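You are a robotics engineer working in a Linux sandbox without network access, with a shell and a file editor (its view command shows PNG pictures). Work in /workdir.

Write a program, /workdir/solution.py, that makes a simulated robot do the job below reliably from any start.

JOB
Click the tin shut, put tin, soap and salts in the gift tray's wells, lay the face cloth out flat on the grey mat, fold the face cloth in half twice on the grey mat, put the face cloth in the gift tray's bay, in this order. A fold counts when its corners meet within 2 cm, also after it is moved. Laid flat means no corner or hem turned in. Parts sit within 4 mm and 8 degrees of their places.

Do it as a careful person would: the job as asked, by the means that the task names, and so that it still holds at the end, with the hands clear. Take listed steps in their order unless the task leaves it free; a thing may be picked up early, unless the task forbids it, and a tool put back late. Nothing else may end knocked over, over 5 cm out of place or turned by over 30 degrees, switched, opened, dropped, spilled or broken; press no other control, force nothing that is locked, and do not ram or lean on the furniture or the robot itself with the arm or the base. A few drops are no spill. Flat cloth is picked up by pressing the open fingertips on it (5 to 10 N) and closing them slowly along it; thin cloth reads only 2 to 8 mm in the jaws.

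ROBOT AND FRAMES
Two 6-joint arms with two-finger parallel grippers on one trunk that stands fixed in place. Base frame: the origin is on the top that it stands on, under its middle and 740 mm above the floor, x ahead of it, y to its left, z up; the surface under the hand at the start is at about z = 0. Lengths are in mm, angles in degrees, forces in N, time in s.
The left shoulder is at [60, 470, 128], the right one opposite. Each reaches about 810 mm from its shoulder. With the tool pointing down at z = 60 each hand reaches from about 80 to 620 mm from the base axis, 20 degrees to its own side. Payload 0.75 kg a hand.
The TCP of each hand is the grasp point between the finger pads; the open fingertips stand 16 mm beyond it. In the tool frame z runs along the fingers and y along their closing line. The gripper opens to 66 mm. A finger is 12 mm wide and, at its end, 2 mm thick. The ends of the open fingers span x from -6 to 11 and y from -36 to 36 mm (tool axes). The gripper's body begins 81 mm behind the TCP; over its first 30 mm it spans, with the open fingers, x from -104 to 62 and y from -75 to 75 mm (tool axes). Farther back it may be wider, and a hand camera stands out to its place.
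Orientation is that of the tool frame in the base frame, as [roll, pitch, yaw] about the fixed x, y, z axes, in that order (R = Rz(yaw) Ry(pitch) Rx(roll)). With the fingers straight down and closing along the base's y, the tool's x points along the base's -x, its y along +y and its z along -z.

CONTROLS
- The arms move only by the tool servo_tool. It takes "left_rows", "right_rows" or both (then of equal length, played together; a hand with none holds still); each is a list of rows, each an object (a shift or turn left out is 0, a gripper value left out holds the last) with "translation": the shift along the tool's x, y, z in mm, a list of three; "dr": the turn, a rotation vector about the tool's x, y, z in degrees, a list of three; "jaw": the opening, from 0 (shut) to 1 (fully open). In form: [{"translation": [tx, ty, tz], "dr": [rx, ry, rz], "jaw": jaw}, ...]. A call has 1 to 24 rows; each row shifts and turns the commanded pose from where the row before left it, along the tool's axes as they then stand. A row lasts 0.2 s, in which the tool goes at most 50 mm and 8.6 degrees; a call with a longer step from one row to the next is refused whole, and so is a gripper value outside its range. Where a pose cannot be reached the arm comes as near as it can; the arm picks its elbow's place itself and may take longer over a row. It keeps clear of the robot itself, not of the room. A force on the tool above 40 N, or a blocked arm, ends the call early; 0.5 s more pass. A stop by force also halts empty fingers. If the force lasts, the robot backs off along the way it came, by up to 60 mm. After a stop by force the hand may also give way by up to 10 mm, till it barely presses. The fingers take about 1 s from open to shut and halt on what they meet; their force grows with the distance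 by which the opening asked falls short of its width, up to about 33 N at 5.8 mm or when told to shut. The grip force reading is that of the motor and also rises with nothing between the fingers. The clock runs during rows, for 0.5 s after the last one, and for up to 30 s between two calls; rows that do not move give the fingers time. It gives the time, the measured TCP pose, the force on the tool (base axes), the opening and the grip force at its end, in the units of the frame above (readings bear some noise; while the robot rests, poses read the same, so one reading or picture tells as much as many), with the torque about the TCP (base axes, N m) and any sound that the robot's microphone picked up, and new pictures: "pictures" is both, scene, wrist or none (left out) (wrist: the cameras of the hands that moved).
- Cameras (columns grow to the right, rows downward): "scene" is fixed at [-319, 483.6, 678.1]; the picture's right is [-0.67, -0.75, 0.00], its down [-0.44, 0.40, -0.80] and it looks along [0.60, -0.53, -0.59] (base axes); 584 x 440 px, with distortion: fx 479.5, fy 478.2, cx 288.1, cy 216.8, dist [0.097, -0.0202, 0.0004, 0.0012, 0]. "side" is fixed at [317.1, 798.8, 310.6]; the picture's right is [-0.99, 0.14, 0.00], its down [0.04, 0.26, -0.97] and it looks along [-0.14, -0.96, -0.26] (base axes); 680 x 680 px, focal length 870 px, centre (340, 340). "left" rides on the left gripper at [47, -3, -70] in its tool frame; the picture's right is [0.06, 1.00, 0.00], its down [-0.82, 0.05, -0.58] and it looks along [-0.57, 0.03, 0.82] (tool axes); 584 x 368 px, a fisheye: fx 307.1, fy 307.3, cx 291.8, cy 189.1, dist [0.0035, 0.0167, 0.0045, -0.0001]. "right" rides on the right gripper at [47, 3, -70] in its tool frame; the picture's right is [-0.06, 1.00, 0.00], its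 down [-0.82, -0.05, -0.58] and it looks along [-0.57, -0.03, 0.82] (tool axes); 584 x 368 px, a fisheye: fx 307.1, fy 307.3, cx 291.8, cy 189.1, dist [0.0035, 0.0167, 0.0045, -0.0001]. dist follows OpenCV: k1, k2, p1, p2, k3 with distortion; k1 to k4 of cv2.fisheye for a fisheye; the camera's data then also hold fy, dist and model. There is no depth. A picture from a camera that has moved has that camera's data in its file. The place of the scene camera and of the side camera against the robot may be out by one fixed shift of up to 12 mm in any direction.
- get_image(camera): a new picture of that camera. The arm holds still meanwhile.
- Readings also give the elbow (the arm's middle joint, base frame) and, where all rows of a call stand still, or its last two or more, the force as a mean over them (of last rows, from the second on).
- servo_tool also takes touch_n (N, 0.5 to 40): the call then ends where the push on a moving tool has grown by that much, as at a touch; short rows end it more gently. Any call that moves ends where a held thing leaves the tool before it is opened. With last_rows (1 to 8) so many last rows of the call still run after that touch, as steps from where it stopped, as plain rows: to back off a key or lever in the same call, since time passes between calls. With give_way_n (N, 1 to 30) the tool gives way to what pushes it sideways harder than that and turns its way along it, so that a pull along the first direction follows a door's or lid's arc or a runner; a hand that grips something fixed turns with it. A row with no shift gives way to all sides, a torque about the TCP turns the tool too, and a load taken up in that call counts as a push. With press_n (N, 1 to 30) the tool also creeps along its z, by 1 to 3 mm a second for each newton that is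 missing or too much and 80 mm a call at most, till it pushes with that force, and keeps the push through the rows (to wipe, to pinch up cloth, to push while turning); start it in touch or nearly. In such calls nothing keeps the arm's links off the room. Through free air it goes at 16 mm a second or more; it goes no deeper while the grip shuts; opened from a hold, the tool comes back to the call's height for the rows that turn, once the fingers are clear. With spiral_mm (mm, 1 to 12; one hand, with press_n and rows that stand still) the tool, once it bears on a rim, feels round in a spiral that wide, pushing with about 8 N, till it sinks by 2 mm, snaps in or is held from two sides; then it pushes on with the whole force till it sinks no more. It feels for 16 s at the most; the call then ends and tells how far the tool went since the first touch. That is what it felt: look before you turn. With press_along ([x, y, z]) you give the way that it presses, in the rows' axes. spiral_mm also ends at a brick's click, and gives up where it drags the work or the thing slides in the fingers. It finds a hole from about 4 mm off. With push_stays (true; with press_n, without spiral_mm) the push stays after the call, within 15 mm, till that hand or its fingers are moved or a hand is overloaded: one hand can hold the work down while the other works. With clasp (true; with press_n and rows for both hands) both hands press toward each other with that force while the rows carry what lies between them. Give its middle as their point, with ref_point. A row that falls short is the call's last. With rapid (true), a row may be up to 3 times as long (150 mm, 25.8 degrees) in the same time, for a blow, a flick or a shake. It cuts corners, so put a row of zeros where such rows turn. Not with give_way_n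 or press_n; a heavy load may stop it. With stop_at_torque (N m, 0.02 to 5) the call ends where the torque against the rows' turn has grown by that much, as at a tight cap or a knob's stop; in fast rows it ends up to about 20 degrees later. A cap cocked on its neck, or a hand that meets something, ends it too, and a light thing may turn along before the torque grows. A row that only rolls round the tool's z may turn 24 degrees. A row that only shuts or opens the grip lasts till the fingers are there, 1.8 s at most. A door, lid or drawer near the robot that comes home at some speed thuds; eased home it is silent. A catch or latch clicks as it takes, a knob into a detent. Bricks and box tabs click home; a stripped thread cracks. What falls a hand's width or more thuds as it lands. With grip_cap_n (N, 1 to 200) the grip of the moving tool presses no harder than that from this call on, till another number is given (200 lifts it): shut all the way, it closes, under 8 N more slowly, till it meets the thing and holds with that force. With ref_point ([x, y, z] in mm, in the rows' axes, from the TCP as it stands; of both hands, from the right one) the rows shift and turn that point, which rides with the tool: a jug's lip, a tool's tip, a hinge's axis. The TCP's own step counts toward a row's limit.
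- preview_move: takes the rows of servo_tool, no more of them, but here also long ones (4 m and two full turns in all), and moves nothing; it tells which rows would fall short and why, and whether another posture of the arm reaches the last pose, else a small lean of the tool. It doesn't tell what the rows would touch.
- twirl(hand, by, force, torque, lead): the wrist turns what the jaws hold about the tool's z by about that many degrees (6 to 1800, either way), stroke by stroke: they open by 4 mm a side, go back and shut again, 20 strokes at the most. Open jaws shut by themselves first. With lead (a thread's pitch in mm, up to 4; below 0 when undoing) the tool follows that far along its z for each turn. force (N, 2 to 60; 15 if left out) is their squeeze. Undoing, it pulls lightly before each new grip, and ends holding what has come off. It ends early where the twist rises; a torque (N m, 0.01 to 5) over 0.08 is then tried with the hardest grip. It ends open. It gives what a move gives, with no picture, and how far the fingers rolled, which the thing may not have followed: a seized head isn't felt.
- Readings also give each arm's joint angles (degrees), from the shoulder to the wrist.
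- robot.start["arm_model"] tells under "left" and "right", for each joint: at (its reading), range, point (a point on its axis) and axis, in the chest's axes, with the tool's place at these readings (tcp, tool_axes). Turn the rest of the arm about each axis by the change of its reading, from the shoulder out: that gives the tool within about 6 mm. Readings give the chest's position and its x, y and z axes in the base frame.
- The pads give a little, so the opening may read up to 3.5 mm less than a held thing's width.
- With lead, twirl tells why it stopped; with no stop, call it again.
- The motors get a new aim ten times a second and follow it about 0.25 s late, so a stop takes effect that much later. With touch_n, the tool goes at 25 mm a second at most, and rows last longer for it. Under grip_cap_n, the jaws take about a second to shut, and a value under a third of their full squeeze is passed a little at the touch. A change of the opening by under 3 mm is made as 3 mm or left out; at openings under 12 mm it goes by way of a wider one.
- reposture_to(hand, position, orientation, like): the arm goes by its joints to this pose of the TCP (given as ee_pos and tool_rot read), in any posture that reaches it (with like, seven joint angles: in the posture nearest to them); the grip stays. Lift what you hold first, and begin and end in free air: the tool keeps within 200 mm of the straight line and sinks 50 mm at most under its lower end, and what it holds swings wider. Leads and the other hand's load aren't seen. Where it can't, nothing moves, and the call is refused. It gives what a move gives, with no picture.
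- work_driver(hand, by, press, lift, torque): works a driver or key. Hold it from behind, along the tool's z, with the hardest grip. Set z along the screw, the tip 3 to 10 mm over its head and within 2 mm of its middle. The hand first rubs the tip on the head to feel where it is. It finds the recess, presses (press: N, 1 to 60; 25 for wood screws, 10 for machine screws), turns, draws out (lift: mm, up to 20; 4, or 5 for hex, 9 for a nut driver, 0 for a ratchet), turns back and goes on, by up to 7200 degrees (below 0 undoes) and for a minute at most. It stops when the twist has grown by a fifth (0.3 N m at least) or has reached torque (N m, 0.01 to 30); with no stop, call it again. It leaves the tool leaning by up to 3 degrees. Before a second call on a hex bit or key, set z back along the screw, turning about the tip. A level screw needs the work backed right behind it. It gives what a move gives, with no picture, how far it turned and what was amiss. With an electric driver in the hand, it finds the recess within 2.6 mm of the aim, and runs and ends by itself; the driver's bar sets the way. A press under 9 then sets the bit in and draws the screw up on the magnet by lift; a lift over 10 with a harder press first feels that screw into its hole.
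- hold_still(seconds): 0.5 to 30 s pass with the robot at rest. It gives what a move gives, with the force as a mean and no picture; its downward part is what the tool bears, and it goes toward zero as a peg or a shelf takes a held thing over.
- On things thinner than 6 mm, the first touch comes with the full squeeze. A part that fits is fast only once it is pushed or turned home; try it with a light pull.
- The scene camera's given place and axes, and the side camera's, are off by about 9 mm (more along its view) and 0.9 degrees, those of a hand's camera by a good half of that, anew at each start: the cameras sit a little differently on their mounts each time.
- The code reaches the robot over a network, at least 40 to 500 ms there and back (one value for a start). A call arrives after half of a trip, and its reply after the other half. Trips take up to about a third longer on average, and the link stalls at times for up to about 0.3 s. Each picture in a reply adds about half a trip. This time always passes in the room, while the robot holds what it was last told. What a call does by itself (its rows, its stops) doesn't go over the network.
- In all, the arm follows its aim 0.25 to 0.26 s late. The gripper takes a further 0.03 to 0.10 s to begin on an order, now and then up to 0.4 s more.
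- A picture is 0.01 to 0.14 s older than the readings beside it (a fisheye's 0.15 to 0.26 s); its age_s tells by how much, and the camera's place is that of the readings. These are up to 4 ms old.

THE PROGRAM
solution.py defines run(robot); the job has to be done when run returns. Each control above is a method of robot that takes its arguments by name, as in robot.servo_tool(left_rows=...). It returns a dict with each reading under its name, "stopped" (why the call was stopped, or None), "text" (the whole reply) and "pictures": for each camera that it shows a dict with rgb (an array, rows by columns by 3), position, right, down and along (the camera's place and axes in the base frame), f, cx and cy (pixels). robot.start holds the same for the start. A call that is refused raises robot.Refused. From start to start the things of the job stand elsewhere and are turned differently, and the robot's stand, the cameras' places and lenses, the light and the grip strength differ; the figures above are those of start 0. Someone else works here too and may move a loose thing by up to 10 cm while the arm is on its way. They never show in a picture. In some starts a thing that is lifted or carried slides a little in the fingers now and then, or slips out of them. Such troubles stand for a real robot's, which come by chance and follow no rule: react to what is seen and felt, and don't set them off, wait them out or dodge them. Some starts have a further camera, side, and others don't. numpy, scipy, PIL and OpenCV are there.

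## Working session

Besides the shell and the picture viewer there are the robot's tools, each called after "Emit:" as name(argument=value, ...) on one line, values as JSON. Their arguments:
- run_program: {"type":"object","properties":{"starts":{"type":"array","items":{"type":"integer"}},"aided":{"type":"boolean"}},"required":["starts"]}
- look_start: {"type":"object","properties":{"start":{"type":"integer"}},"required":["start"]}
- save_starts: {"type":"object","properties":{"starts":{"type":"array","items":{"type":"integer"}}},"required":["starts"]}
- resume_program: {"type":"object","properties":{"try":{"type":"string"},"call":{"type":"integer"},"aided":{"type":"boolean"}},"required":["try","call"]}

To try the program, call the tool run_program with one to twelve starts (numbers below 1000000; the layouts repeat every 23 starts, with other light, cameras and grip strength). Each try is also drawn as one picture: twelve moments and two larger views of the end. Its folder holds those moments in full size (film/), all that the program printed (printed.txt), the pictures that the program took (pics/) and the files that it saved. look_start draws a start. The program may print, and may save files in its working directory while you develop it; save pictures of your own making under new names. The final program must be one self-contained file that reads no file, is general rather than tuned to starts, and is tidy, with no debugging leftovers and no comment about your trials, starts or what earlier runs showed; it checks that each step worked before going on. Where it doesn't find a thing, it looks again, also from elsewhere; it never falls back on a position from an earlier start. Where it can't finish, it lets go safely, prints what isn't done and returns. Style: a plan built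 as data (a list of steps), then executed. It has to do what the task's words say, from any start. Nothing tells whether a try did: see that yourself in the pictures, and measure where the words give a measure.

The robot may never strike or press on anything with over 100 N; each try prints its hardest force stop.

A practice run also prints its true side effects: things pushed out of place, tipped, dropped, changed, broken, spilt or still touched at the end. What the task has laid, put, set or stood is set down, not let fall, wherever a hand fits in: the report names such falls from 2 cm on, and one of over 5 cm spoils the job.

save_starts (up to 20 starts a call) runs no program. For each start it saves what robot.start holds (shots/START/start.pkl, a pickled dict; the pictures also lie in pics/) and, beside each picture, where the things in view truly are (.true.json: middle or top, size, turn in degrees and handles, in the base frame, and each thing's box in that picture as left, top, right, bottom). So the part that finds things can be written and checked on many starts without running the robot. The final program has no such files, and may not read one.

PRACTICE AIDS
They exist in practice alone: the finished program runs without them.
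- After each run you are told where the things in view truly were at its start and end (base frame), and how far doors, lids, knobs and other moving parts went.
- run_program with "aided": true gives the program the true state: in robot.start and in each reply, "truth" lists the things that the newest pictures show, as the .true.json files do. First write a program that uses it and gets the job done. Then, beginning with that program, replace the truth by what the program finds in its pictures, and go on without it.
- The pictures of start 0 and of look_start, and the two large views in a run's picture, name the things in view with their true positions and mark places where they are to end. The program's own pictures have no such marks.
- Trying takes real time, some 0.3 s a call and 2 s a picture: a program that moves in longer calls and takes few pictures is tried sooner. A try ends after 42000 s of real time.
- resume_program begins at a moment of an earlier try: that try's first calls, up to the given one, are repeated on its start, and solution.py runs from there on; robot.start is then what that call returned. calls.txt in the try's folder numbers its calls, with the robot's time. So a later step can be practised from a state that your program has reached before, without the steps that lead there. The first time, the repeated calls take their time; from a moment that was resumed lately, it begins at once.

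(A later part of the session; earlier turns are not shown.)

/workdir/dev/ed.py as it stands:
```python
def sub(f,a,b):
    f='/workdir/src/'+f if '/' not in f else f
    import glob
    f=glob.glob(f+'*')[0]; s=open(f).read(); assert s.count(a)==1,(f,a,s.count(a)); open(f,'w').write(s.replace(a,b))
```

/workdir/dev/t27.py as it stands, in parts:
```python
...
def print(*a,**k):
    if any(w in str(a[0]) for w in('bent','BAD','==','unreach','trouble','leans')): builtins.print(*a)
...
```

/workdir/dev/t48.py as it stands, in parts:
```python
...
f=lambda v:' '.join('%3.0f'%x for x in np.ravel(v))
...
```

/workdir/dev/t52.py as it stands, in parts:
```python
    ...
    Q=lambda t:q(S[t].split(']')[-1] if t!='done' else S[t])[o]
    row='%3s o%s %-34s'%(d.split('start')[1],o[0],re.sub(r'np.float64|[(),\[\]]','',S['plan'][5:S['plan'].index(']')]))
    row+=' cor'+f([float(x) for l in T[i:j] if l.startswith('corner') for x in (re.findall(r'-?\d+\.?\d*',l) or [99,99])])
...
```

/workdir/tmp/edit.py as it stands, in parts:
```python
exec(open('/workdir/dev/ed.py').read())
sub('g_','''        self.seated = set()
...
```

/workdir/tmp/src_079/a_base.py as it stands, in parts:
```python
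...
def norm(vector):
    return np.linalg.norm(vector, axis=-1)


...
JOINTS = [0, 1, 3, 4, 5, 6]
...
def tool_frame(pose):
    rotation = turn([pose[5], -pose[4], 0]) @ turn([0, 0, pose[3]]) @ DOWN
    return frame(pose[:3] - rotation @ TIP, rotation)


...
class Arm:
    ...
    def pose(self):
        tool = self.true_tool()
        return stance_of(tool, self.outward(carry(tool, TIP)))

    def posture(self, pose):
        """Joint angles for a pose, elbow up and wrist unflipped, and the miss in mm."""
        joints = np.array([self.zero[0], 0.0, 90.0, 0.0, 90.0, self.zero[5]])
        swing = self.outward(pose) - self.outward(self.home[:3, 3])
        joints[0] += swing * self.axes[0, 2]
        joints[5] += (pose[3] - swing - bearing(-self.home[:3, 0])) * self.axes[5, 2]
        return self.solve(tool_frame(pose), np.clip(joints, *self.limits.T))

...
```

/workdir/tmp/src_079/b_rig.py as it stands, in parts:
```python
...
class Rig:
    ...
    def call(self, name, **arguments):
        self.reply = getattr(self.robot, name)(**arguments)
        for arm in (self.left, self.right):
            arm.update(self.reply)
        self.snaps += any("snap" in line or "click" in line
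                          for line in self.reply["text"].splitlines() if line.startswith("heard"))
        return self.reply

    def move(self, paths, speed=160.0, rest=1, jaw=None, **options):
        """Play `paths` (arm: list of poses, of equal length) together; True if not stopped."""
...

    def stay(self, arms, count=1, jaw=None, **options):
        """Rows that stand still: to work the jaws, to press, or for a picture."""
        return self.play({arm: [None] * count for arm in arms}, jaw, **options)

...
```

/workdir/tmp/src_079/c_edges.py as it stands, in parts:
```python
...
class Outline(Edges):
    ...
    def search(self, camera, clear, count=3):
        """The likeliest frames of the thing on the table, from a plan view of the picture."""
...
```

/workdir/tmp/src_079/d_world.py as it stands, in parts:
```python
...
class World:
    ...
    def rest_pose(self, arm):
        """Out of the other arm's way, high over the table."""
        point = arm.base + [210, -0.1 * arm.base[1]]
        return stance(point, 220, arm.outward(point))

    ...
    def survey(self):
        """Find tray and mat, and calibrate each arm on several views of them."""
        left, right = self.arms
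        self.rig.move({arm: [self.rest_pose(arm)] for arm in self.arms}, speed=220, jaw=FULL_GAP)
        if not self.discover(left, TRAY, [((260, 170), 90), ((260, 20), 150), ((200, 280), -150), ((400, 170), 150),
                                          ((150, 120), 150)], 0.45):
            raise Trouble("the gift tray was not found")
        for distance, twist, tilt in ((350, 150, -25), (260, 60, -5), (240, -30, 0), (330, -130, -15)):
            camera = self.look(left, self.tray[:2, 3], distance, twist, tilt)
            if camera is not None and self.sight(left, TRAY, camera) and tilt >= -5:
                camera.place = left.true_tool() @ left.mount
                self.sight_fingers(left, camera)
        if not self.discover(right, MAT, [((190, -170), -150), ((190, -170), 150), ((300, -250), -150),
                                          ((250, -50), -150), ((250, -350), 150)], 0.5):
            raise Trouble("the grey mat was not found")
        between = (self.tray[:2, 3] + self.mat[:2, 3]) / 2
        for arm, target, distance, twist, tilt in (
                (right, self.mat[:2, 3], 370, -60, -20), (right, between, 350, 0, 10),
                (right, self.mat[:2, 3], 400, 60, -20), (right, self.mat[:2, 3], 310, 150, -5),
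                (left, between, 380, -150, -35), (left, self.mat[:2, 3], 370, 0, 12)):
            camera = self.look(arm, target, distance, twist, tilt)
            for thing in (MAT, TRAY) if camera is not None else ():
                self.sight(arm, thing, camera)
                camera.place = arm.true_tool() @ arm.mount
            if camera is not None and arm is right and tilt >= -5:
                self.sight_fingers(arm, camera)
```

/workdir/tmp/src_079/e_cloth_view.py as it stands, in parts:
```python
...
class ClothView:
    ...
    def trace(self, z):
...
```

View /workdir/tmp/m80.png

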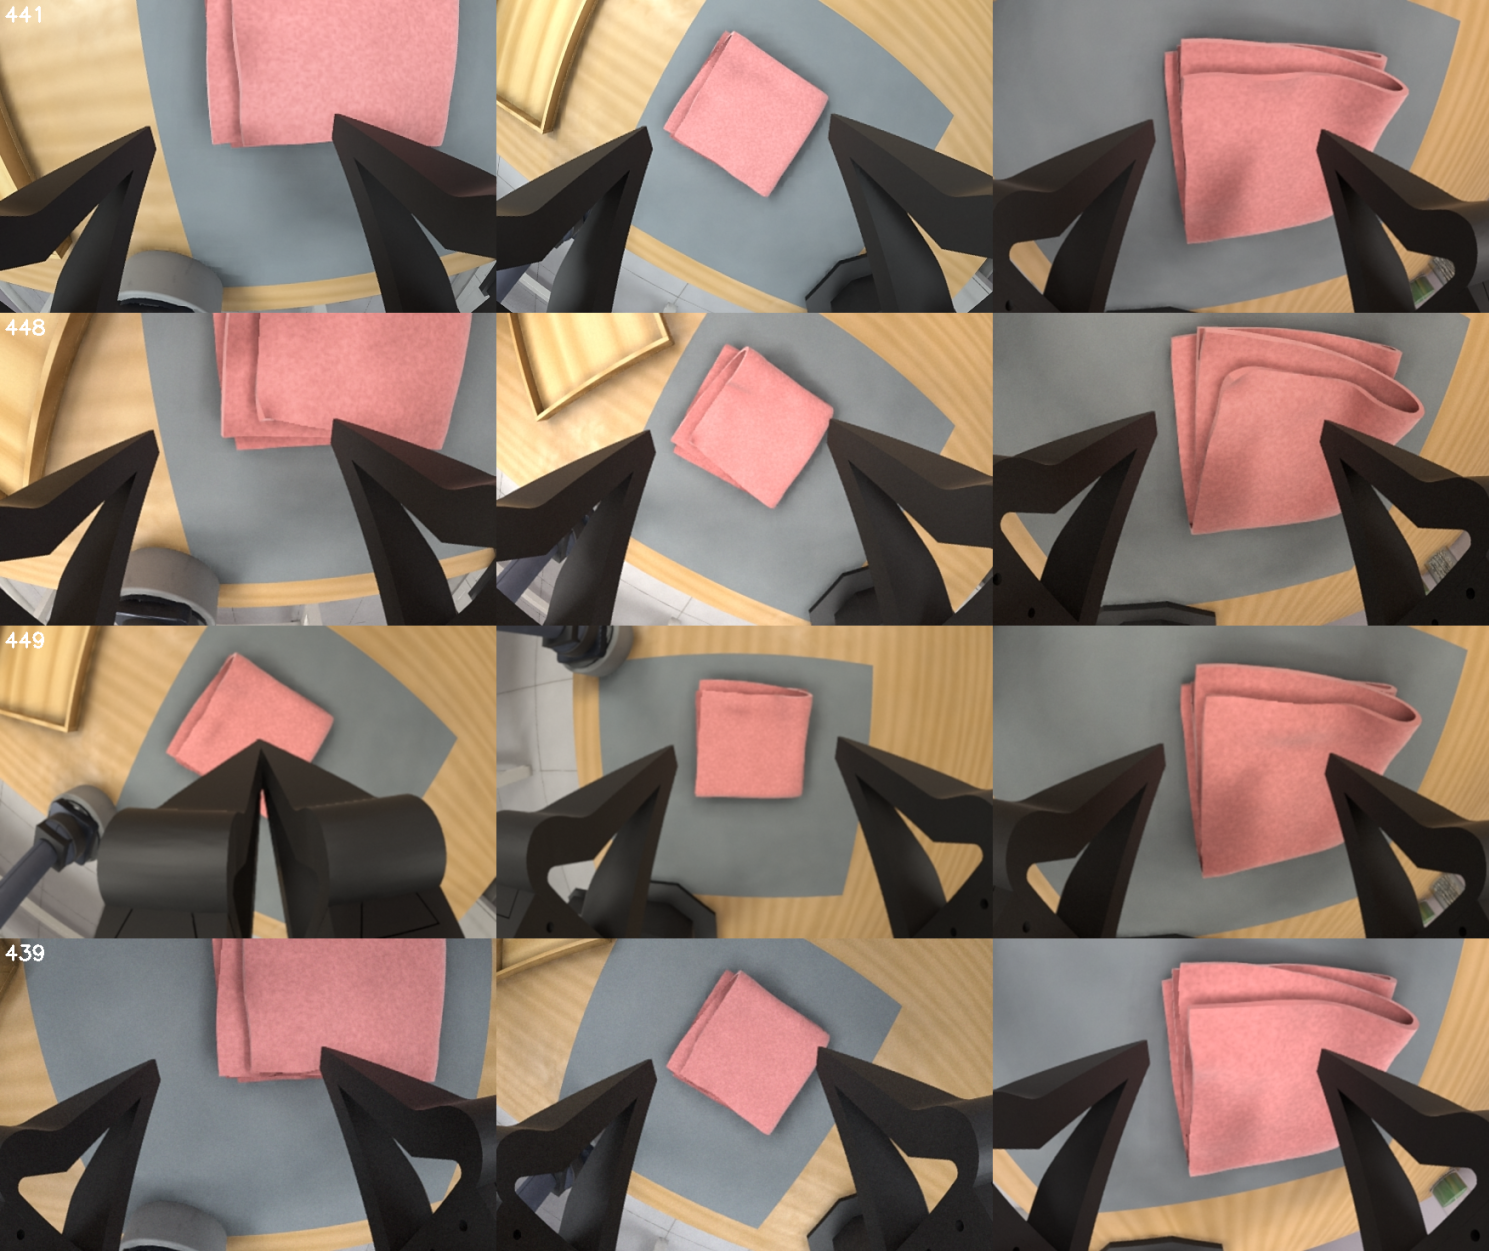

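```bash
cd /workdir; cat > dev/t105.py <<'E'
import sys,re,glob,numpy as np
exec(open('/workdir/dev/t48.py').read().split('import os')[0])
# corners through the pack, in the hand's frame (al = outward over the left edge, ac = into the cloth from the near edge)
def load(runs):
  out=[]
  for run in runs:
    for d in sorted(glob.glob('/workdir/runs/%03d_*'%int(run)),key=lambda d:int(d.split('start')[1])):
      S=open(d+'/trace.txt').read()
      if 'snap 9' not in S: continue
      L=S.split('snap 9')[-1].split('\n'); st={}; C=None
      for l in L:
        if l.startswith('#'):
            m=re.search(r'L \[(.*?)\]',l)
            if m: hand=np.array(m[1].split(),float)
        if l.startswith('   cloth'): C=np.array(eval(l[9:].split(']]')[0]+']]'),float)
        if l.startswith('   true'): C=np.array(eval(l[8:].split(']]')[0]+']]'),float); way=np.array(eval(l.split('way')[1].split('o')[0]))
        if l.startswith('!'):
            t=l[1:].split()[0]
            if t in('stack','took','hang','laid','free') and t not in st: st[t]=(C,hand,l)
      g=np.array(st['stack'][2].split('[')[1].split(']')[0].split(),float); e=np.array(st['hang'][2].split('[')[-1].split(']')[0].split(),float)
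      sp=np.radians(e[3]-g[3]); R=np.array([[np.cos(sp),-np.sin(sp)],[np.sin(sp),np.cos(sp)]])
      def loc(t,ref):
          w=way if t in('stack','took') else R@way; A=np.array([w,[w[1],-w[0]]])
          C=st[t][0]; h=st[ref][1]; return np.c_[(C[:,:2]-h[:2])@A.T,C[:,2]-(6 if t in('laid','free') else 0)]
      out.append(dict(s=int(d.split('start')[1]),g=g,e=e,gap=float(st['took'][2].split()[2]),gl=float(st['laid'][2].split()[2]),
          mat=loc('stack','took'),took=loc('took','took'),laid=loc('laid','laid'),free=loc('free','laid')))
  return out
vec=lambda Q:np.r_[(Q[:2].mean(0)-Q[2:].mean(0))[:2],(Q[0]-Q[1])[:2],(Q[2]-Q[3])[:2]]
if __name__=='__main__':
  D=load(sys.argv[1:])
  for t in('mat','took','laid','free'):
    X=np.array([d[t] for d in D]); print('%-5s mean'%t,' | '.join(f(x) for x in X.mean(0)),'   sd',' | '.join(' '.join('%3.1f'%v for v in x) for x in X.std(0)))
  for d in D: print(d['s'],'%4.1f %4.1f'%(d['gap'],d['gl']),'spin%4.0f'%(d['e'][3]-d['g'][3]),f(d['g'][3:]),'|z took',f(d['took'][:,2]),'|laid',f(d['laid'][:,2]),'|mat',f(vec(d['mat'])),'|change',f(vec(d['free'])-vec(d['mat'])))
  Y=np.array([vec(d['free'])-vec(d['mat']) for d in D]); print('change',Y.mean(0),Y.std(0)); print(np.round(np.corrcoef(Y.T),1))
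E
python3 dev/t105.py 71 74 76
```

```text
mat   mean  24 -14  24 |  37 -20  16 |  38 -15  10 |  31 -24   6    sd 5.1 6.5 2.0 | 5.6 6.5 1.3 | 5.2 5.9 0.6 | 4.9 5.5 1.4
took  mean  17  -0  43 |  25 -10  36 |  25 -11  26 |  17  -7  13    sd 5.2 4.5 6.2 | 5.9 5.4 8.2 | 5.8 5.4 6.9 | 4.7 4.8 5.4
laid  mean  17  -1  51 |  26 -10  45 |  26 -10  33 |  18  -7  20    sd 5.0 4.5 6.7 | 5.4 5.3 8.5 | 5.6 5.4 7.8 | 4.0 4.4 5.9
free  mean  28 -19  25 |  37 -24  13 |  36 -18   8 |  25 -19   4    sd 4.8 8.1 2.8 | 5.8 9.0 4.1 | 5.8 8.2 3.1 | 6.0 8.5 1.4
278 13.1 11.0 spin  38 -94  13  -6 |z took  49  25  18  13 |laid  57  29  26  22 |mat   2   1 -16   4   3   4 |change   7   3   5   2   2  -5
279 14.8 11.6 spin  -6 -89  13  -4 |z took  47  31  18   9 |laid  56  41  23  18 |mat  -4   2 -13   1   6   7 |change   7  -6   3   2   7 -10
284 11.2 10.4 spin  44 -91  13  -4 |z took  47  46  34  11 |laid  55  53  39  18 |mat  -5   2 -12   6   6  10 |change   3  -5  -1  -6   2  -5
286 14.4 13.3 spin  -4 -92  13  -5 |z took  49  24  17  11 |laid  59  35  26  22 |mat  -2  -2 -13   2   9  12 |change   6  -6   5  -1   7 -12
287 14.4  9.2 spin -38 -90  13  -4 |z took  37  40  27   3 |laid  48  49  37  17 |mat  -0   5 -10   5   8  15 |change   2 -10   0  -5   1 -10
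290 15.4 13.4 spin -33 -90  13  -4 |z took  48  32  28  13 |laid  56  42  37  14 |mat  -5  -3 -11   7   7   6 |change   1  -6  -0  -6   2  -1
291 10.1  8.8 spin  49 -93  13  -5 |z took  48  39  31  21 |laid  56  52  39  30 |mat  -4  -2 -13   5   6  11 |change   4  -5   4  -0   4 -15
292 13.1 12.0 spin  -6 -94  13  -5 |z took  48  28  16  12 |laid  57  38  25  22 |mat   1   3 -13   1   3   5 |change   5  -4  -1   2   4  -1
295 10.5  8.8 spin  26 -93  13  -5 |z took  34  36  33   6 |laid  40  42  39  13 |mat  -0  10 -15   6   6   7 |change   3  -7   1   0   5 -11
300 13.2 11.8 spin   1 -92  13  -5 |z took  42  35  26  14 |laid  50  43  35  22 |mat  -2  -0  -7   7  10  14 |change   5  -7   3  -1   8  -8
304 14.0  9.1 spin  16 -91  13  -4 |z took  47  41  23  12 |laid  56  51  26  21 |mat  -5   2 -13   3   6   9 |change   7  -9   5   2   2 -20
305 11.5  8.8 spin -75  83  13  -1 |z took  50  33  18   8 |laid  58  45  26  17 |mat  -1  -1 -11  -1   9   9 |change   7  -8   3  -2   5 -11
368 12.2  8.2 spin -31 -90  13  -4 |z took  35  34  24  18 |laid  45  46  33  20 |mat  -9   8 -22   6   4  12 |change  14  -2   7  -2  13  -5
371 11.7 10.3 spin  13 -109  12  -4 |z took  42  40  26  12 |laid  48  47  33  18 |mat  -2   6 -12   6   4   8 |change   8  -2   3  -0   4  -9
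372 10.9 10.2 spin   3 -89  13  -3 |z took  46  44  32   5 |laid  54  52  42   9 |mat  -9   2 -14   1   3   9 |change   5 -13   1  -4   5 -10
375 10.8  8.9 spin   5 -90  13  -8 |z took  37  30  22  10 |laid  44  34  28  17 |mat  -3   5 -13   4   6   9 |change  11  -7   3   0   6  -7
377 13.4  8.6 spin -30 -91  13  -8 |z took  45  43  18  11 |laid  52  55  22  17 |mat  -2   3 -13   4   4   8 |change   8  -4   3   2   6 -13
379 12.6 11.2 spin -39 -90  13  -8 |z took  38  40  35  11 |laid  49  52  46  21 |mat  -5   6 -14   2   4   8 |change   3  -3   1   6   5  -7
380 11.6 10.0 spin  12 -88  13  -0 |z took  24  28  22  16 |laid  31  35  29  22 |mat -11  -5  -4  23   8  -2 |change   6   0   0   5   4   5
382 11.0  9.0 spin -25 -97  13  -2 |z took  33  34  31  13 |laid  41  42  39  20 |mat  -7   9 -18   5   4   9 |change   8   2   5  -1  10  -4
385 13.3 11.5 spin -43 -91  13  -8 |z took  48  22  16  13 |laid  60  34  27  24 |mat  -5  -1 -11   5   8   9 |change   3  -8   4  -2   0  -7
386 12.0 10.6 spin   4 -92  13  -4 |z took  46  45  33  16 |laid  55  54  41  24 |mat  -7   1 -20   0   4  10 |change   6  -3   6  -0   7   2
389 12.0 10.9 spin  12 -93  13  -5 |z took  37  41  33  19 |laid  43  47  40  25 |mat  -2   6 -12   6   6   7 |change   5  -1   3   2   6  -5
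390 12.7 10.3 spin  33 -87  13  -7 |z took  45  46  15  12 |laid  52  54  17  17 |mat  -2   4 -13   8   7   5 |change   6  -3   4   2   6  -3
403  9.8  8.6 spin  33 -107  12  -4 |z took  45  44  31  14 |laid  53  51  38  22 |mat  -1   5 -10   4   9  10 |change   8  -9   5   0  10  -6
404 11.2 10.6 spin  40 -90  13  -4 |z took  47  48  34  17 |laid  55  56  39  24 |mat  -1   1 -11   7   6   9 |change   7  -2   3   4   9  -3
405 12.4 10.5 spin -27 -97  12  -5 |z took  49  46  35   4 |laid  58  56  44  13 |mat  -3   1  -6   4  10   8 |change   3   1   0   2  -3  -5
406 11.9 10.2 spin  46 -91  13  -4 |z took  49  48  34  29 |laid  57  56  41  37 |mat -10  -3  -9   7   7  10 |change   4  -6   3  -0   3  -4
407 10.7  9.1 spin  -5 -95  13  -5 |z took  47  20  14   4 |laid  55  28  23  14 |mat  -4   3 -21   4   2   3 |change   3 -12   4  -4  -0 -12
408 10.2  9.0 spin -37 -93  13  -5 |z took  39  38  23  18 |laid  48  47  31  27 |mat   0   1 -10   6  11  15 |change   4 -10   2  -5   1 -14
409 15.9 14.8 spin   4 -93  13  -8 |z took  47  21  23  15 |laid  55  30  32  20 |mat  -7  -1 -10   5   6  10 |change   5 -10   5   1  -1 -15
410 15.9 14.4 spin  25 -92  13  -5 |z took  45  23  15   9 |laid  53  30  15   8 |mat  -4   0 -12   9   9   7 |change   5  -9   4  -4   2 -11
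411 10.0  8.9 spin   6 -93  13  -5 |z took  37  41  28  14 |laid  45  49  35  20 |mat  -4   4  -8   5   6   9 |change   7  -8   0   0   3 -20
412 13.7 10.7 spin  10 -91  13  -4 |z took  34  44  33  24 |laid  43  53  42  34 |mat  -6   3  -6  15   7   7 |change   3  -6   4   2  -1  -6
413 12.2 10.6 spin  35 -89  13  -4 |z took  34  38  34   9 |laid  40  45  41  14 |mat  -5   9 -19   7   7   6 |change   5  -2   5  -0   5  -1
414 14.9 13.1 spin -29 -93  13  -8 |z took  45  43  21  11 |laid  56  54  30  20 |mat  -2   2 -11   8   6  10 |change   4  -8   3  -0   5 -14
change [ 5.5 -5.4  3.  -0.3  4.3 -7.8] [2.4 3.8 2.  2.8 3.4 5.5]
[[ 1.   0.3  0.5  0.2  0.7  0. ]
 [ 0.3  1.   0.1  0.5  0.3  0.6]
 [ 0.5  0.1  1.   0.1  0.4 -0.1]
 [ 0.2  0.5  0.1  1.   0.2  0.2]
 [ 0.7  0.3  0.4  0.2  1.   0.3]
 [ 0.   0.6 -0.1  0.2  0.3  1. ]]
```

```bash
cd /workdir; cat > dev/t106.py <<'E'
exec(open('/workdir/dev/t105.py').read().split('if __name__')[0])
D=load(sys.argv[1:]); D=[d for d in D if d['s']!=380]
Y=np.array([vec(d['free'])-vec(d['mat']) for d in D]); M=np.array([vec(d['mat']) for d in D])
F={'c3 al':[d['mat'][3,0] for d in D],'c3 ac':[d['mat'][3,1] for d in D],'c0 ac':[d['mat'][0,1] for d in D],'gap':[d['gap'] for d in D],'gl':[d['gl'] for d in D],'spin':[d['e'][3]-d['g'][3] for d in D],
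 'z3':[d['took'][3,2] for d in D],'z2':[d['took'][2,2] for d in D],'z0':[d['took'][0,2] for d in D],'took3ac':[d['took'][3,1] for d in D],'took3al':[d['took'][3,0] for d in D],'dz':[(d['laid']-d['took'])[:,2].mean() for d in D],'elean':[np.hypot(*d['e'][4:]) for d in D],'ex':[d['e'][0] for d in D],'ey':[d['e'][1] for d in D]}
for k,n in enumerate('p t Aal Aac Bal Bac'.split()): F['mat '+n]=M[:,k]
print('            p     t    Aal   Aac   Bal   Bac')
for k,x in F.items(): print('%-8s'%k,' '.join('%5.2f'%np.corrcoef(x,y)[0,1] for y in Y.T),' sd %.1f'%np.std(x))
for d in sorted(D,key=lambda d:d['mat'][3,1]): print(d['s'],'mat',' |'.join(f(x[:2]) for x in d['mat']),' took',' |'.join(f(x) for x in d['took']),' ch',f(vec(d['free'])-vec(d['mat'])))
E
python3 dev/t106.py 71 74 76
```

```text
            p     t    Aal   Aac   Bal   Bac
c3 al    -0.08 -0.19  0.03 -0.26 -0.10 -0.15  sd 4.8
c3 ac    -0.14 -0.23 -0.04 -0.40  0.05  0.19  sd 5.1
c0 ac     0.02 -0.10  0.03 -0.28  0.24  0.19  sd 6.3
gap      -0.20 -0.05  0.07  0.01 -0.24 -0.04  sd 1.7
gl       -0.35 -0.04 -0.05 -0.01 -0.25  0.10  sd 1.7
spin     -0.02  0.15  0.18  0.21  0.05  0.13  sd 30.3
z3        0.11  0.21  0.33  0.21  0.14  0.17  sd 5.4
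z2       -0.23  0.23 -0.15  0.16  0.06  0.30  sd 7.0
z0       -0.16 -0.11 -0.07 -0.05 -0.23 -0.05  sd 5.4
took3ac  -0.06 -0.05 -0.04 -0.18 -0.03  0.03  sd 4.8
took3al  -0.03 -0.05  0.15 -0.28  0.02 -0.10  sd 4.7
dz       -0.24 -0.13 -0.10  0.05 -0.17 -0.13  sd 1.7
elean    -0.07 -0.16 -0.08  0.17 -0.02 -0.14  sd 0.8
ex       -0.01  0.22  0.08 -0.10 -0.15 -0.01  sd 60.7
ey        0.03  0.09 -0.09 -0.15 -0.21  0.01  sd 39.6
mat p    -0.03  0.08 -0.31  0.13 -0.02 -0.12  sd 2.9
mat t     0.31  0.25  0.07  0.20  0.38  0.15  sd 3.4
mat Aal  -0.35 -0.20 -0.47  0.07 -0.42 -0.24  sd 3.8
mat Aac  -0.24  0.05  0.09 -0.05 -0.19  0.07  sd 2.9
mat Bal  -0.25 -0.23 -0.10 -0.25 -0.18 -0.15  sd 2.2
mat Bac   0.10 -0.28  0.01 -0.30  0.18 -0.25  sd 2.7
411 mat  30 -26 | 37 -32 | 40 -29 | 34 -37  took  24  -5  37 | 27 -13  41 | 25 -13  28 | 17 -13  14  ch   7  -8   0   0   3 -20
371 mat  17 -21 | 29 -27 | 27 -26 | 24 -34  took   8  -5  42 | 14 -16  40 |  9 -14  26 |  7 -13  12  ch   8  -2   3  -0   4  -9
404 mat  17 -24 | 28 -31 | 27 -24 | 21 -33  took   9 -11  47 | 15 -23  48 | 16 -22  34 |  4 -14  17  ch   7  -2   3   4   9  -3
291 mat  18 -26 | 30 -31 | 31 -21 | 24 -32  took  11  -9  48 | 20 -21  39 | 19 -17  31 | 12 -13  21  ch   4  -5   4  -0   4 -15
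279 mat  18 -24 | 31 -25 | 31 -23 | 25 -30  took   7  -9  47 | 14 -24  31 | 12 -27  18 |  9 -17   9  ch   7  -6   3   2   7 -10
412 mat  19 -16 | 25 -31 | 31 -23 | 24 -30  took  16  -4  34 | 15 -14  44 | 17 -15  33 |  9 -16  24  ch   3  -6   4   2  -1  -6
406 mat  18 -24 | 26 -31 | 36 -19 | 28 -29  took   8  -9  49 | 15 -18  48 | 23 -14  34 | 10 -16  29  ch   4  -6   3  -0   3  -4
278 mat  23 -24 | 39 -28 | 31 -25 | 28 -29  took  20  -3  49 | 27 -17  25 | 20  -9  18 | 15  -5  13  ch   7   3   5   2   2  -5
389 mat  23 -16 | 34 -22 | 33 -21 | 27 -28  took  15  -5  37 | 23 -13  41 | 22 -20  33 | 12 -13  19  ch   5  -1   3   2   6  -5
304 mat  31 -18 | 44 -21 | 45 -17 | 39 -26  took  21   1  47 | 30 -11  41 | 26 -15  23 | 21 -10  12  ch   7  -9   5   2   2 -20
305 mat  29 -22 | 40 -21 | 39 -16 | 30 -26  took  17  -2  50 | 25  -8  33 | 27  -5  18 | 17  -2   8  ch   7  -8   3  -2   5 -11
403 mat  22 -13 | 32 -18 | 33 -16 | 24 -26  took  18  -3  45 | 24 -12  44 | 21 -16  31 | 14  -8  14  ch   8  -9   5   0  10  -6
382 mat  20  -8 | 38 -13 | 38 -15 | 34 -24  took  20   2  33 | 31  -3  34 | 31  -9  31 | 23  -9  13  ch   8   2   5  -1  10  -4
284 mat  25 -14 | 37 -20 | 39 -14 | 33 -24  took  15  -1  47 | 27 -10  46 | 30  -7  34 | 18  -5  11  ch   3  -5  -1  -6   2  -5
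409 mat  26 -17 | 35 -22 | 41 -13 | 34 -23  took  13   2  47 | 20  -9  21 | 25  -7  23 | 18  -6  15  ch   5 -10   5   1  -1 -15
405 mat  32 -16 | 38 -21 | 43 -15 | 34 -23  took  18  -0  49 | 24 -10  46 | 21  -9  35 | 17  -4   4  ch   3   1   0   2  -3  -5
408 mat  31 -11 | 41 -17 | 41  -8 | 30 -23  took  28   1  39 | 35  -9  38 | 31  -5  23 | 19  -2  18  ch   4 -10   2  -5   1 -14
386 mat  22 -16 | 42 -17 | 41 -13 | 37 -23  took  17  -0  46 | 31  -7  45 | 33  -7  33 | 22  -4  16  ch   6  -3   6  -0   7   2
379 mat  26 -10 | 40 -13 | 41 -14 | 37 -22  took  21   4  38 | 30  -4  40 | 30  -9  35 | 22  -2  11  ch   3  -3   1   6   5  -7
292 mat  22 -16 | 35 -16 | 29 -17 | 26 -22  took  10  -1  48 | 23 -12  28 | 19  -4  16 | 12  -3  12  ch   5  -4  -1   2   4  -1
295 mat  26  -5 | 41 -11 | 37 -15 | 31 -21  took  23   4  34 | 31  -5  36 | 27 -10  33 | 18  -4   6  ch   3  -7   1   0   5 -11
377 mat  27 -12 | 40 -16 | 37 -13 | 33 -21  took  19   3  45 | 26 -10  43 | 21 -15  18 | 19  -6  11  ch   8  -4   3   2   6 -13
385 mat  28 -15 | 39 -20 | 42 -12 | 35 -21  took  17   3  48 | 25  -5  22 | 27  -3  16 | 18  -2  13  ch   3  -8   4  -2   0  -7
407 mat  15 -14 | 36 -18 | 31 -18 | 29 -21  took   9  -1  47 | 23 -12  20 | 18  -3  14 | 16  -3   4  ch   3 -12   4  -4  -0 -12
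390 mat  29 -10 | 42 -18 | 41 -16 | 34 -21  took  18   3  45 | 29  -6  46 | 26 -11  15 | 21  -2  12  ch   6  -3   4   2   6  -3
287 mat  33  -5 | 43 -10 | 42  -5 | 34 -20  took  22   6  37 | 28  -0  40 | 27  -3  27 | 22  -4   3  ch   2 -10   0  -5   1 -10
413 mat  25  -5 | 44 -12 | 43 -14 | 36 -20  took  24   5  34 | 36  -3  38 | 34 -10  34 | 23  -5   9  ch   5  -2   5  -0   5  -1
410 mat  29 -12 | 41 -21 | 44 -13 | 35 -20  took  17   3  45 | 26 -12  23 | 28 -13  15 | 20  -8   9  ch   5  -9   4  -4   2 -11
414 mat  28  -9 | 39 -17 | 39 -10 | 33 -20  took  20   4  45 | 25 -10  43 | 24 -14  21 | 19  -5  11  ch   4  -8   3  -0   5 -14
368 mat  18  -3 | 40  -9 | 40  -8 | 36 -20  took  19   4  35 | 32  -4  34 | 28  -7  24 | 21  -7  18  ch  14  -2   7  -2  13  -5
375 mat  23  -7 | 36 -11 | 35 -10 | 29 -19  took  17   3  37 | 25  -9  30 | 23  -5  22 | 16  -6  10  ch  11  -7   3   0   6  -7
372 mat  28 -12 | 42 -13 | 46 -10 | 42 -19  took  18   2  46 | 28  -4  44 | 32 -11  32 | 14 -12   5  ch   5 -13   1  -4   5 -10
300 mat  30  -8 | 37 -15 | 40  -4 | 30 -18  took  21   5  42 | 23  -8  35 | 27  -5  26 | 17  -1  14  ch   5  -7   3  -1   8  -8
286 mat  30 -12 | 43 -14 | 44  -5 | 34 -17  took  26   5  49 | 31 -10  24 | 31  -9  17 | 23   1  11  ch   6  -6   5  -1   7 -12
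290 mat  26 -12 | 37 -19 | 40 -10 | 33 -16  took  15   0  48 | 24 -13  32 | 27 -14  28 | 18 -11  13  ch   1  -6  -0  -6   2  -1
```

```bash
cd /workdir; cat > dev/t107.py <<'E'
import itertools
exec(open('/workdir/dev/t105.py').read().split('if __name__')[0])
def cor(v): m,A,B=v[...,:2],v[...,2:4],v[...,4:]; return np.stack([m+A/2,m-A/2,B/2,-B/2],-2)
def mx(v): Q=cor(v); return np.linalg.norm(Q[...,:,None,:]-Q[...,None,:,:],axis=-1).max((-1,-2))
D=[d for d in load([71,74,76]) if d['s']!=380]
M=np.array([vec(d['mat']) for d in D]); Y=np.array([vec(d['free'])-vec(d['mat']) for d in D])
M[[368<=d['s']<=390 for d in D],1]-=1.8
rng=np.random.default_rng(0); n=6000
m=M[rng.integers(len(M),size=n)]+rng.normal(0,1,(n,6)); y=Y[rng.integers(len(Y),size=n)]-Y.mean(0)+rng.normal(0,1,(n,6))
for name,mean,gain in (('now',1,1),('no bias',0,1),('half bias',.5,1),('half noise',1,.5),('both half',.5,.5),('lossless',0,0)):
    best=[]
    for p,t,s,u in itertools.product((-3,-1.5,0,1.5,3),(-4.5,-3,-1.5,0,1.5,3),(-3,-2,-1,0,1,2),(-2,0,2,4)):
        d=np.r_[p,t,s,s+u,s,s-u]; a=mx(m+d)<=20; b=mx(m+d+mean*Y.mean(0)+gain*y)<=20
        best.append((round((a&b).mean(),3),round(a.mean(),2),round(b.mean(),2),(p,t,s,u)))
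    print(name,'at 0:',[b for b in best if b[3]==(0,0,0,0)][0][:3],'best',sorted(best)[-2:])
E
python3 dev/t107.py | sed 's/np.float64//g'
```

```text
now at 0: ((0.733), (0.88), (0.81)) best [((0.759), (0.84), (0.85), (0, 3, -2, -2)), ((0.761), (0.82), (0.86), (-1.5, 3, -2, 0))]
no bias at 0: ((0.678), (0.88), (0.7)) best [((0.765), (0.88), (0.78), (3, -4.5, -1, 2)), ((0.77), (0.88), (0.79), (3, -3, -1, 2))]
half bias at 0: ((0.785), (0.88), (0.84)) best [((0.802), (0.9), (0.84), (1.5, 0, 0, 0)), ((0.804), (0.88), (0.85), (1.5, 0, -1, 0))]
half noise at 0: ((0.847), (0.88), (0.95)) best [((0.847), (0.88), (0.95), (0, 0, 0, 0)), ((0.848), (0.87), (0.96), (0, 1.5, 0, 0))]
both half at 0: ((0.87), (0.88), (0.94)) best [((0.893), (0.92), (0.94), (3, -1.5, 1, 0)), ((0.895), (0.91), (0.95), (1.5, -1.5, 1, 0))]
lossless at 0: ((0.88), (0.88), (0.88)) best [((0.918), (0.92), (0.92), (3, -3, 1, 0)), ((0.919), (0.92), (0.92), (3, -1.5, 1, 0))]
```

```bash
cd /workdir; python3 - <<'E'
exec(open('/workdir/dev/ed.py').read())
sub('b_','''    def stay(self, arms''','''    def unlock(self, arm, pose):
        """Bring an arm whose elbow is nearly straight to a pose by its joints; rows would stall there."""
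        if arm.joints[2] < arm.limits[2, 0] + 12:
            tool, like = tool_frame(pose), np.zeros(7)
            like[JOINTS] = arm.posture(pose)[0]
            self.call("reposture_to", hand=arm.side, position=tool[:3, 3].tolist(), like=like.tolist(),
                      orientation=Rotation.from_matrix(tool[:3, :3]).as_euler("xyz", degrees=True).tolist())
            arm.goal, arm.aimed = arm.pose(), arm.joints

    def stay(self, arms''')
sub('d_','''        left, right = self.arms
        self.rig.move({arm: [self.rest''','''        left, right = self.arms
        for arm in self.arms:
            self.rig.unlock(arm, self.rest_pose(arm))
        self.rig.move({arm: [self.rest''')
E
cat dev/build.sh; sed -n 1,200p dev/wrap.py 2>/dev/null | head -80; cat dev/snap.py
```

```text
#!/bin/bash
# usage: build.sh [experiment file]   (with logging wrapper)
cd /workdir
if [ -n "$1" ]; then cat src/[a-y]_*.py dev/cals.py "$@" dev/logwrap.py > solution.py; else cat src/[a-z]_*.py dev/logwrap.py > solution.py; fi
python3 -c "import ast;ast.parse(open('solution.py').read())"

def snap(F,tag):
    import pickle
    W,P=F.world,F.packer; names={TRAY:'TRAY',MAT:'MAT',LID:'LID',TIN:'TIN',SHUT_TIN:'SHUT_TIN',SOAP:'SOAP',SALTS:'SALTS'}
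    pickle.dump(dict(n=W.rig.robot.n,arms=[a.__dict__ for a in W.arms],W={names[k]:v for k,v in W.places.items()},P={names[k]:v for k,v in P.places.items()},
        seated=[names[k] for k in P.seated],F={k:v for k,v in F.__dict__.items() if v is None or isinstance(v,(np.ndarray,float,int))},
        view=None if F.view is None else {k:v for k,v in F.view.__dict__.items() if k!='camera'}),open('snap_%s.pkl'%tag,'wb'))
    print('   snap',tag,W.rig.robot.n)
def restore(robot,run,s,tag):
    import pickle
    d=pickle.load(open('/workdir/runs/%03d_start%d/snap_%s.pkl'%(run,s,tag),'rb')); rig=Rig.__new__(Rig); rig.robot,rig.reply,rig.snaps=robot,robot.start,0
    rig.left,rig.right=Arm.__new__(Arm),Arm.__new__(Arm)
    for a,x in zip((rig.left,rig.right),d['arms']): a.__dict__=x; a.update(robot.start)
    W=World(rig); g=globals(); W.places={g[k]:v for k,v in d['W'].items()}; P=Packer(W); P.places={g[k]:v for k,v in d['P'].items()}; P.seated={g[k] for k in d['seated']}
    F=Folder(W,P); F.__dict__.update(d['F'])
    if d['view']: F.view=ClothView.__new__(ClothView); F.view.__dict__=d['view']
    return F
```

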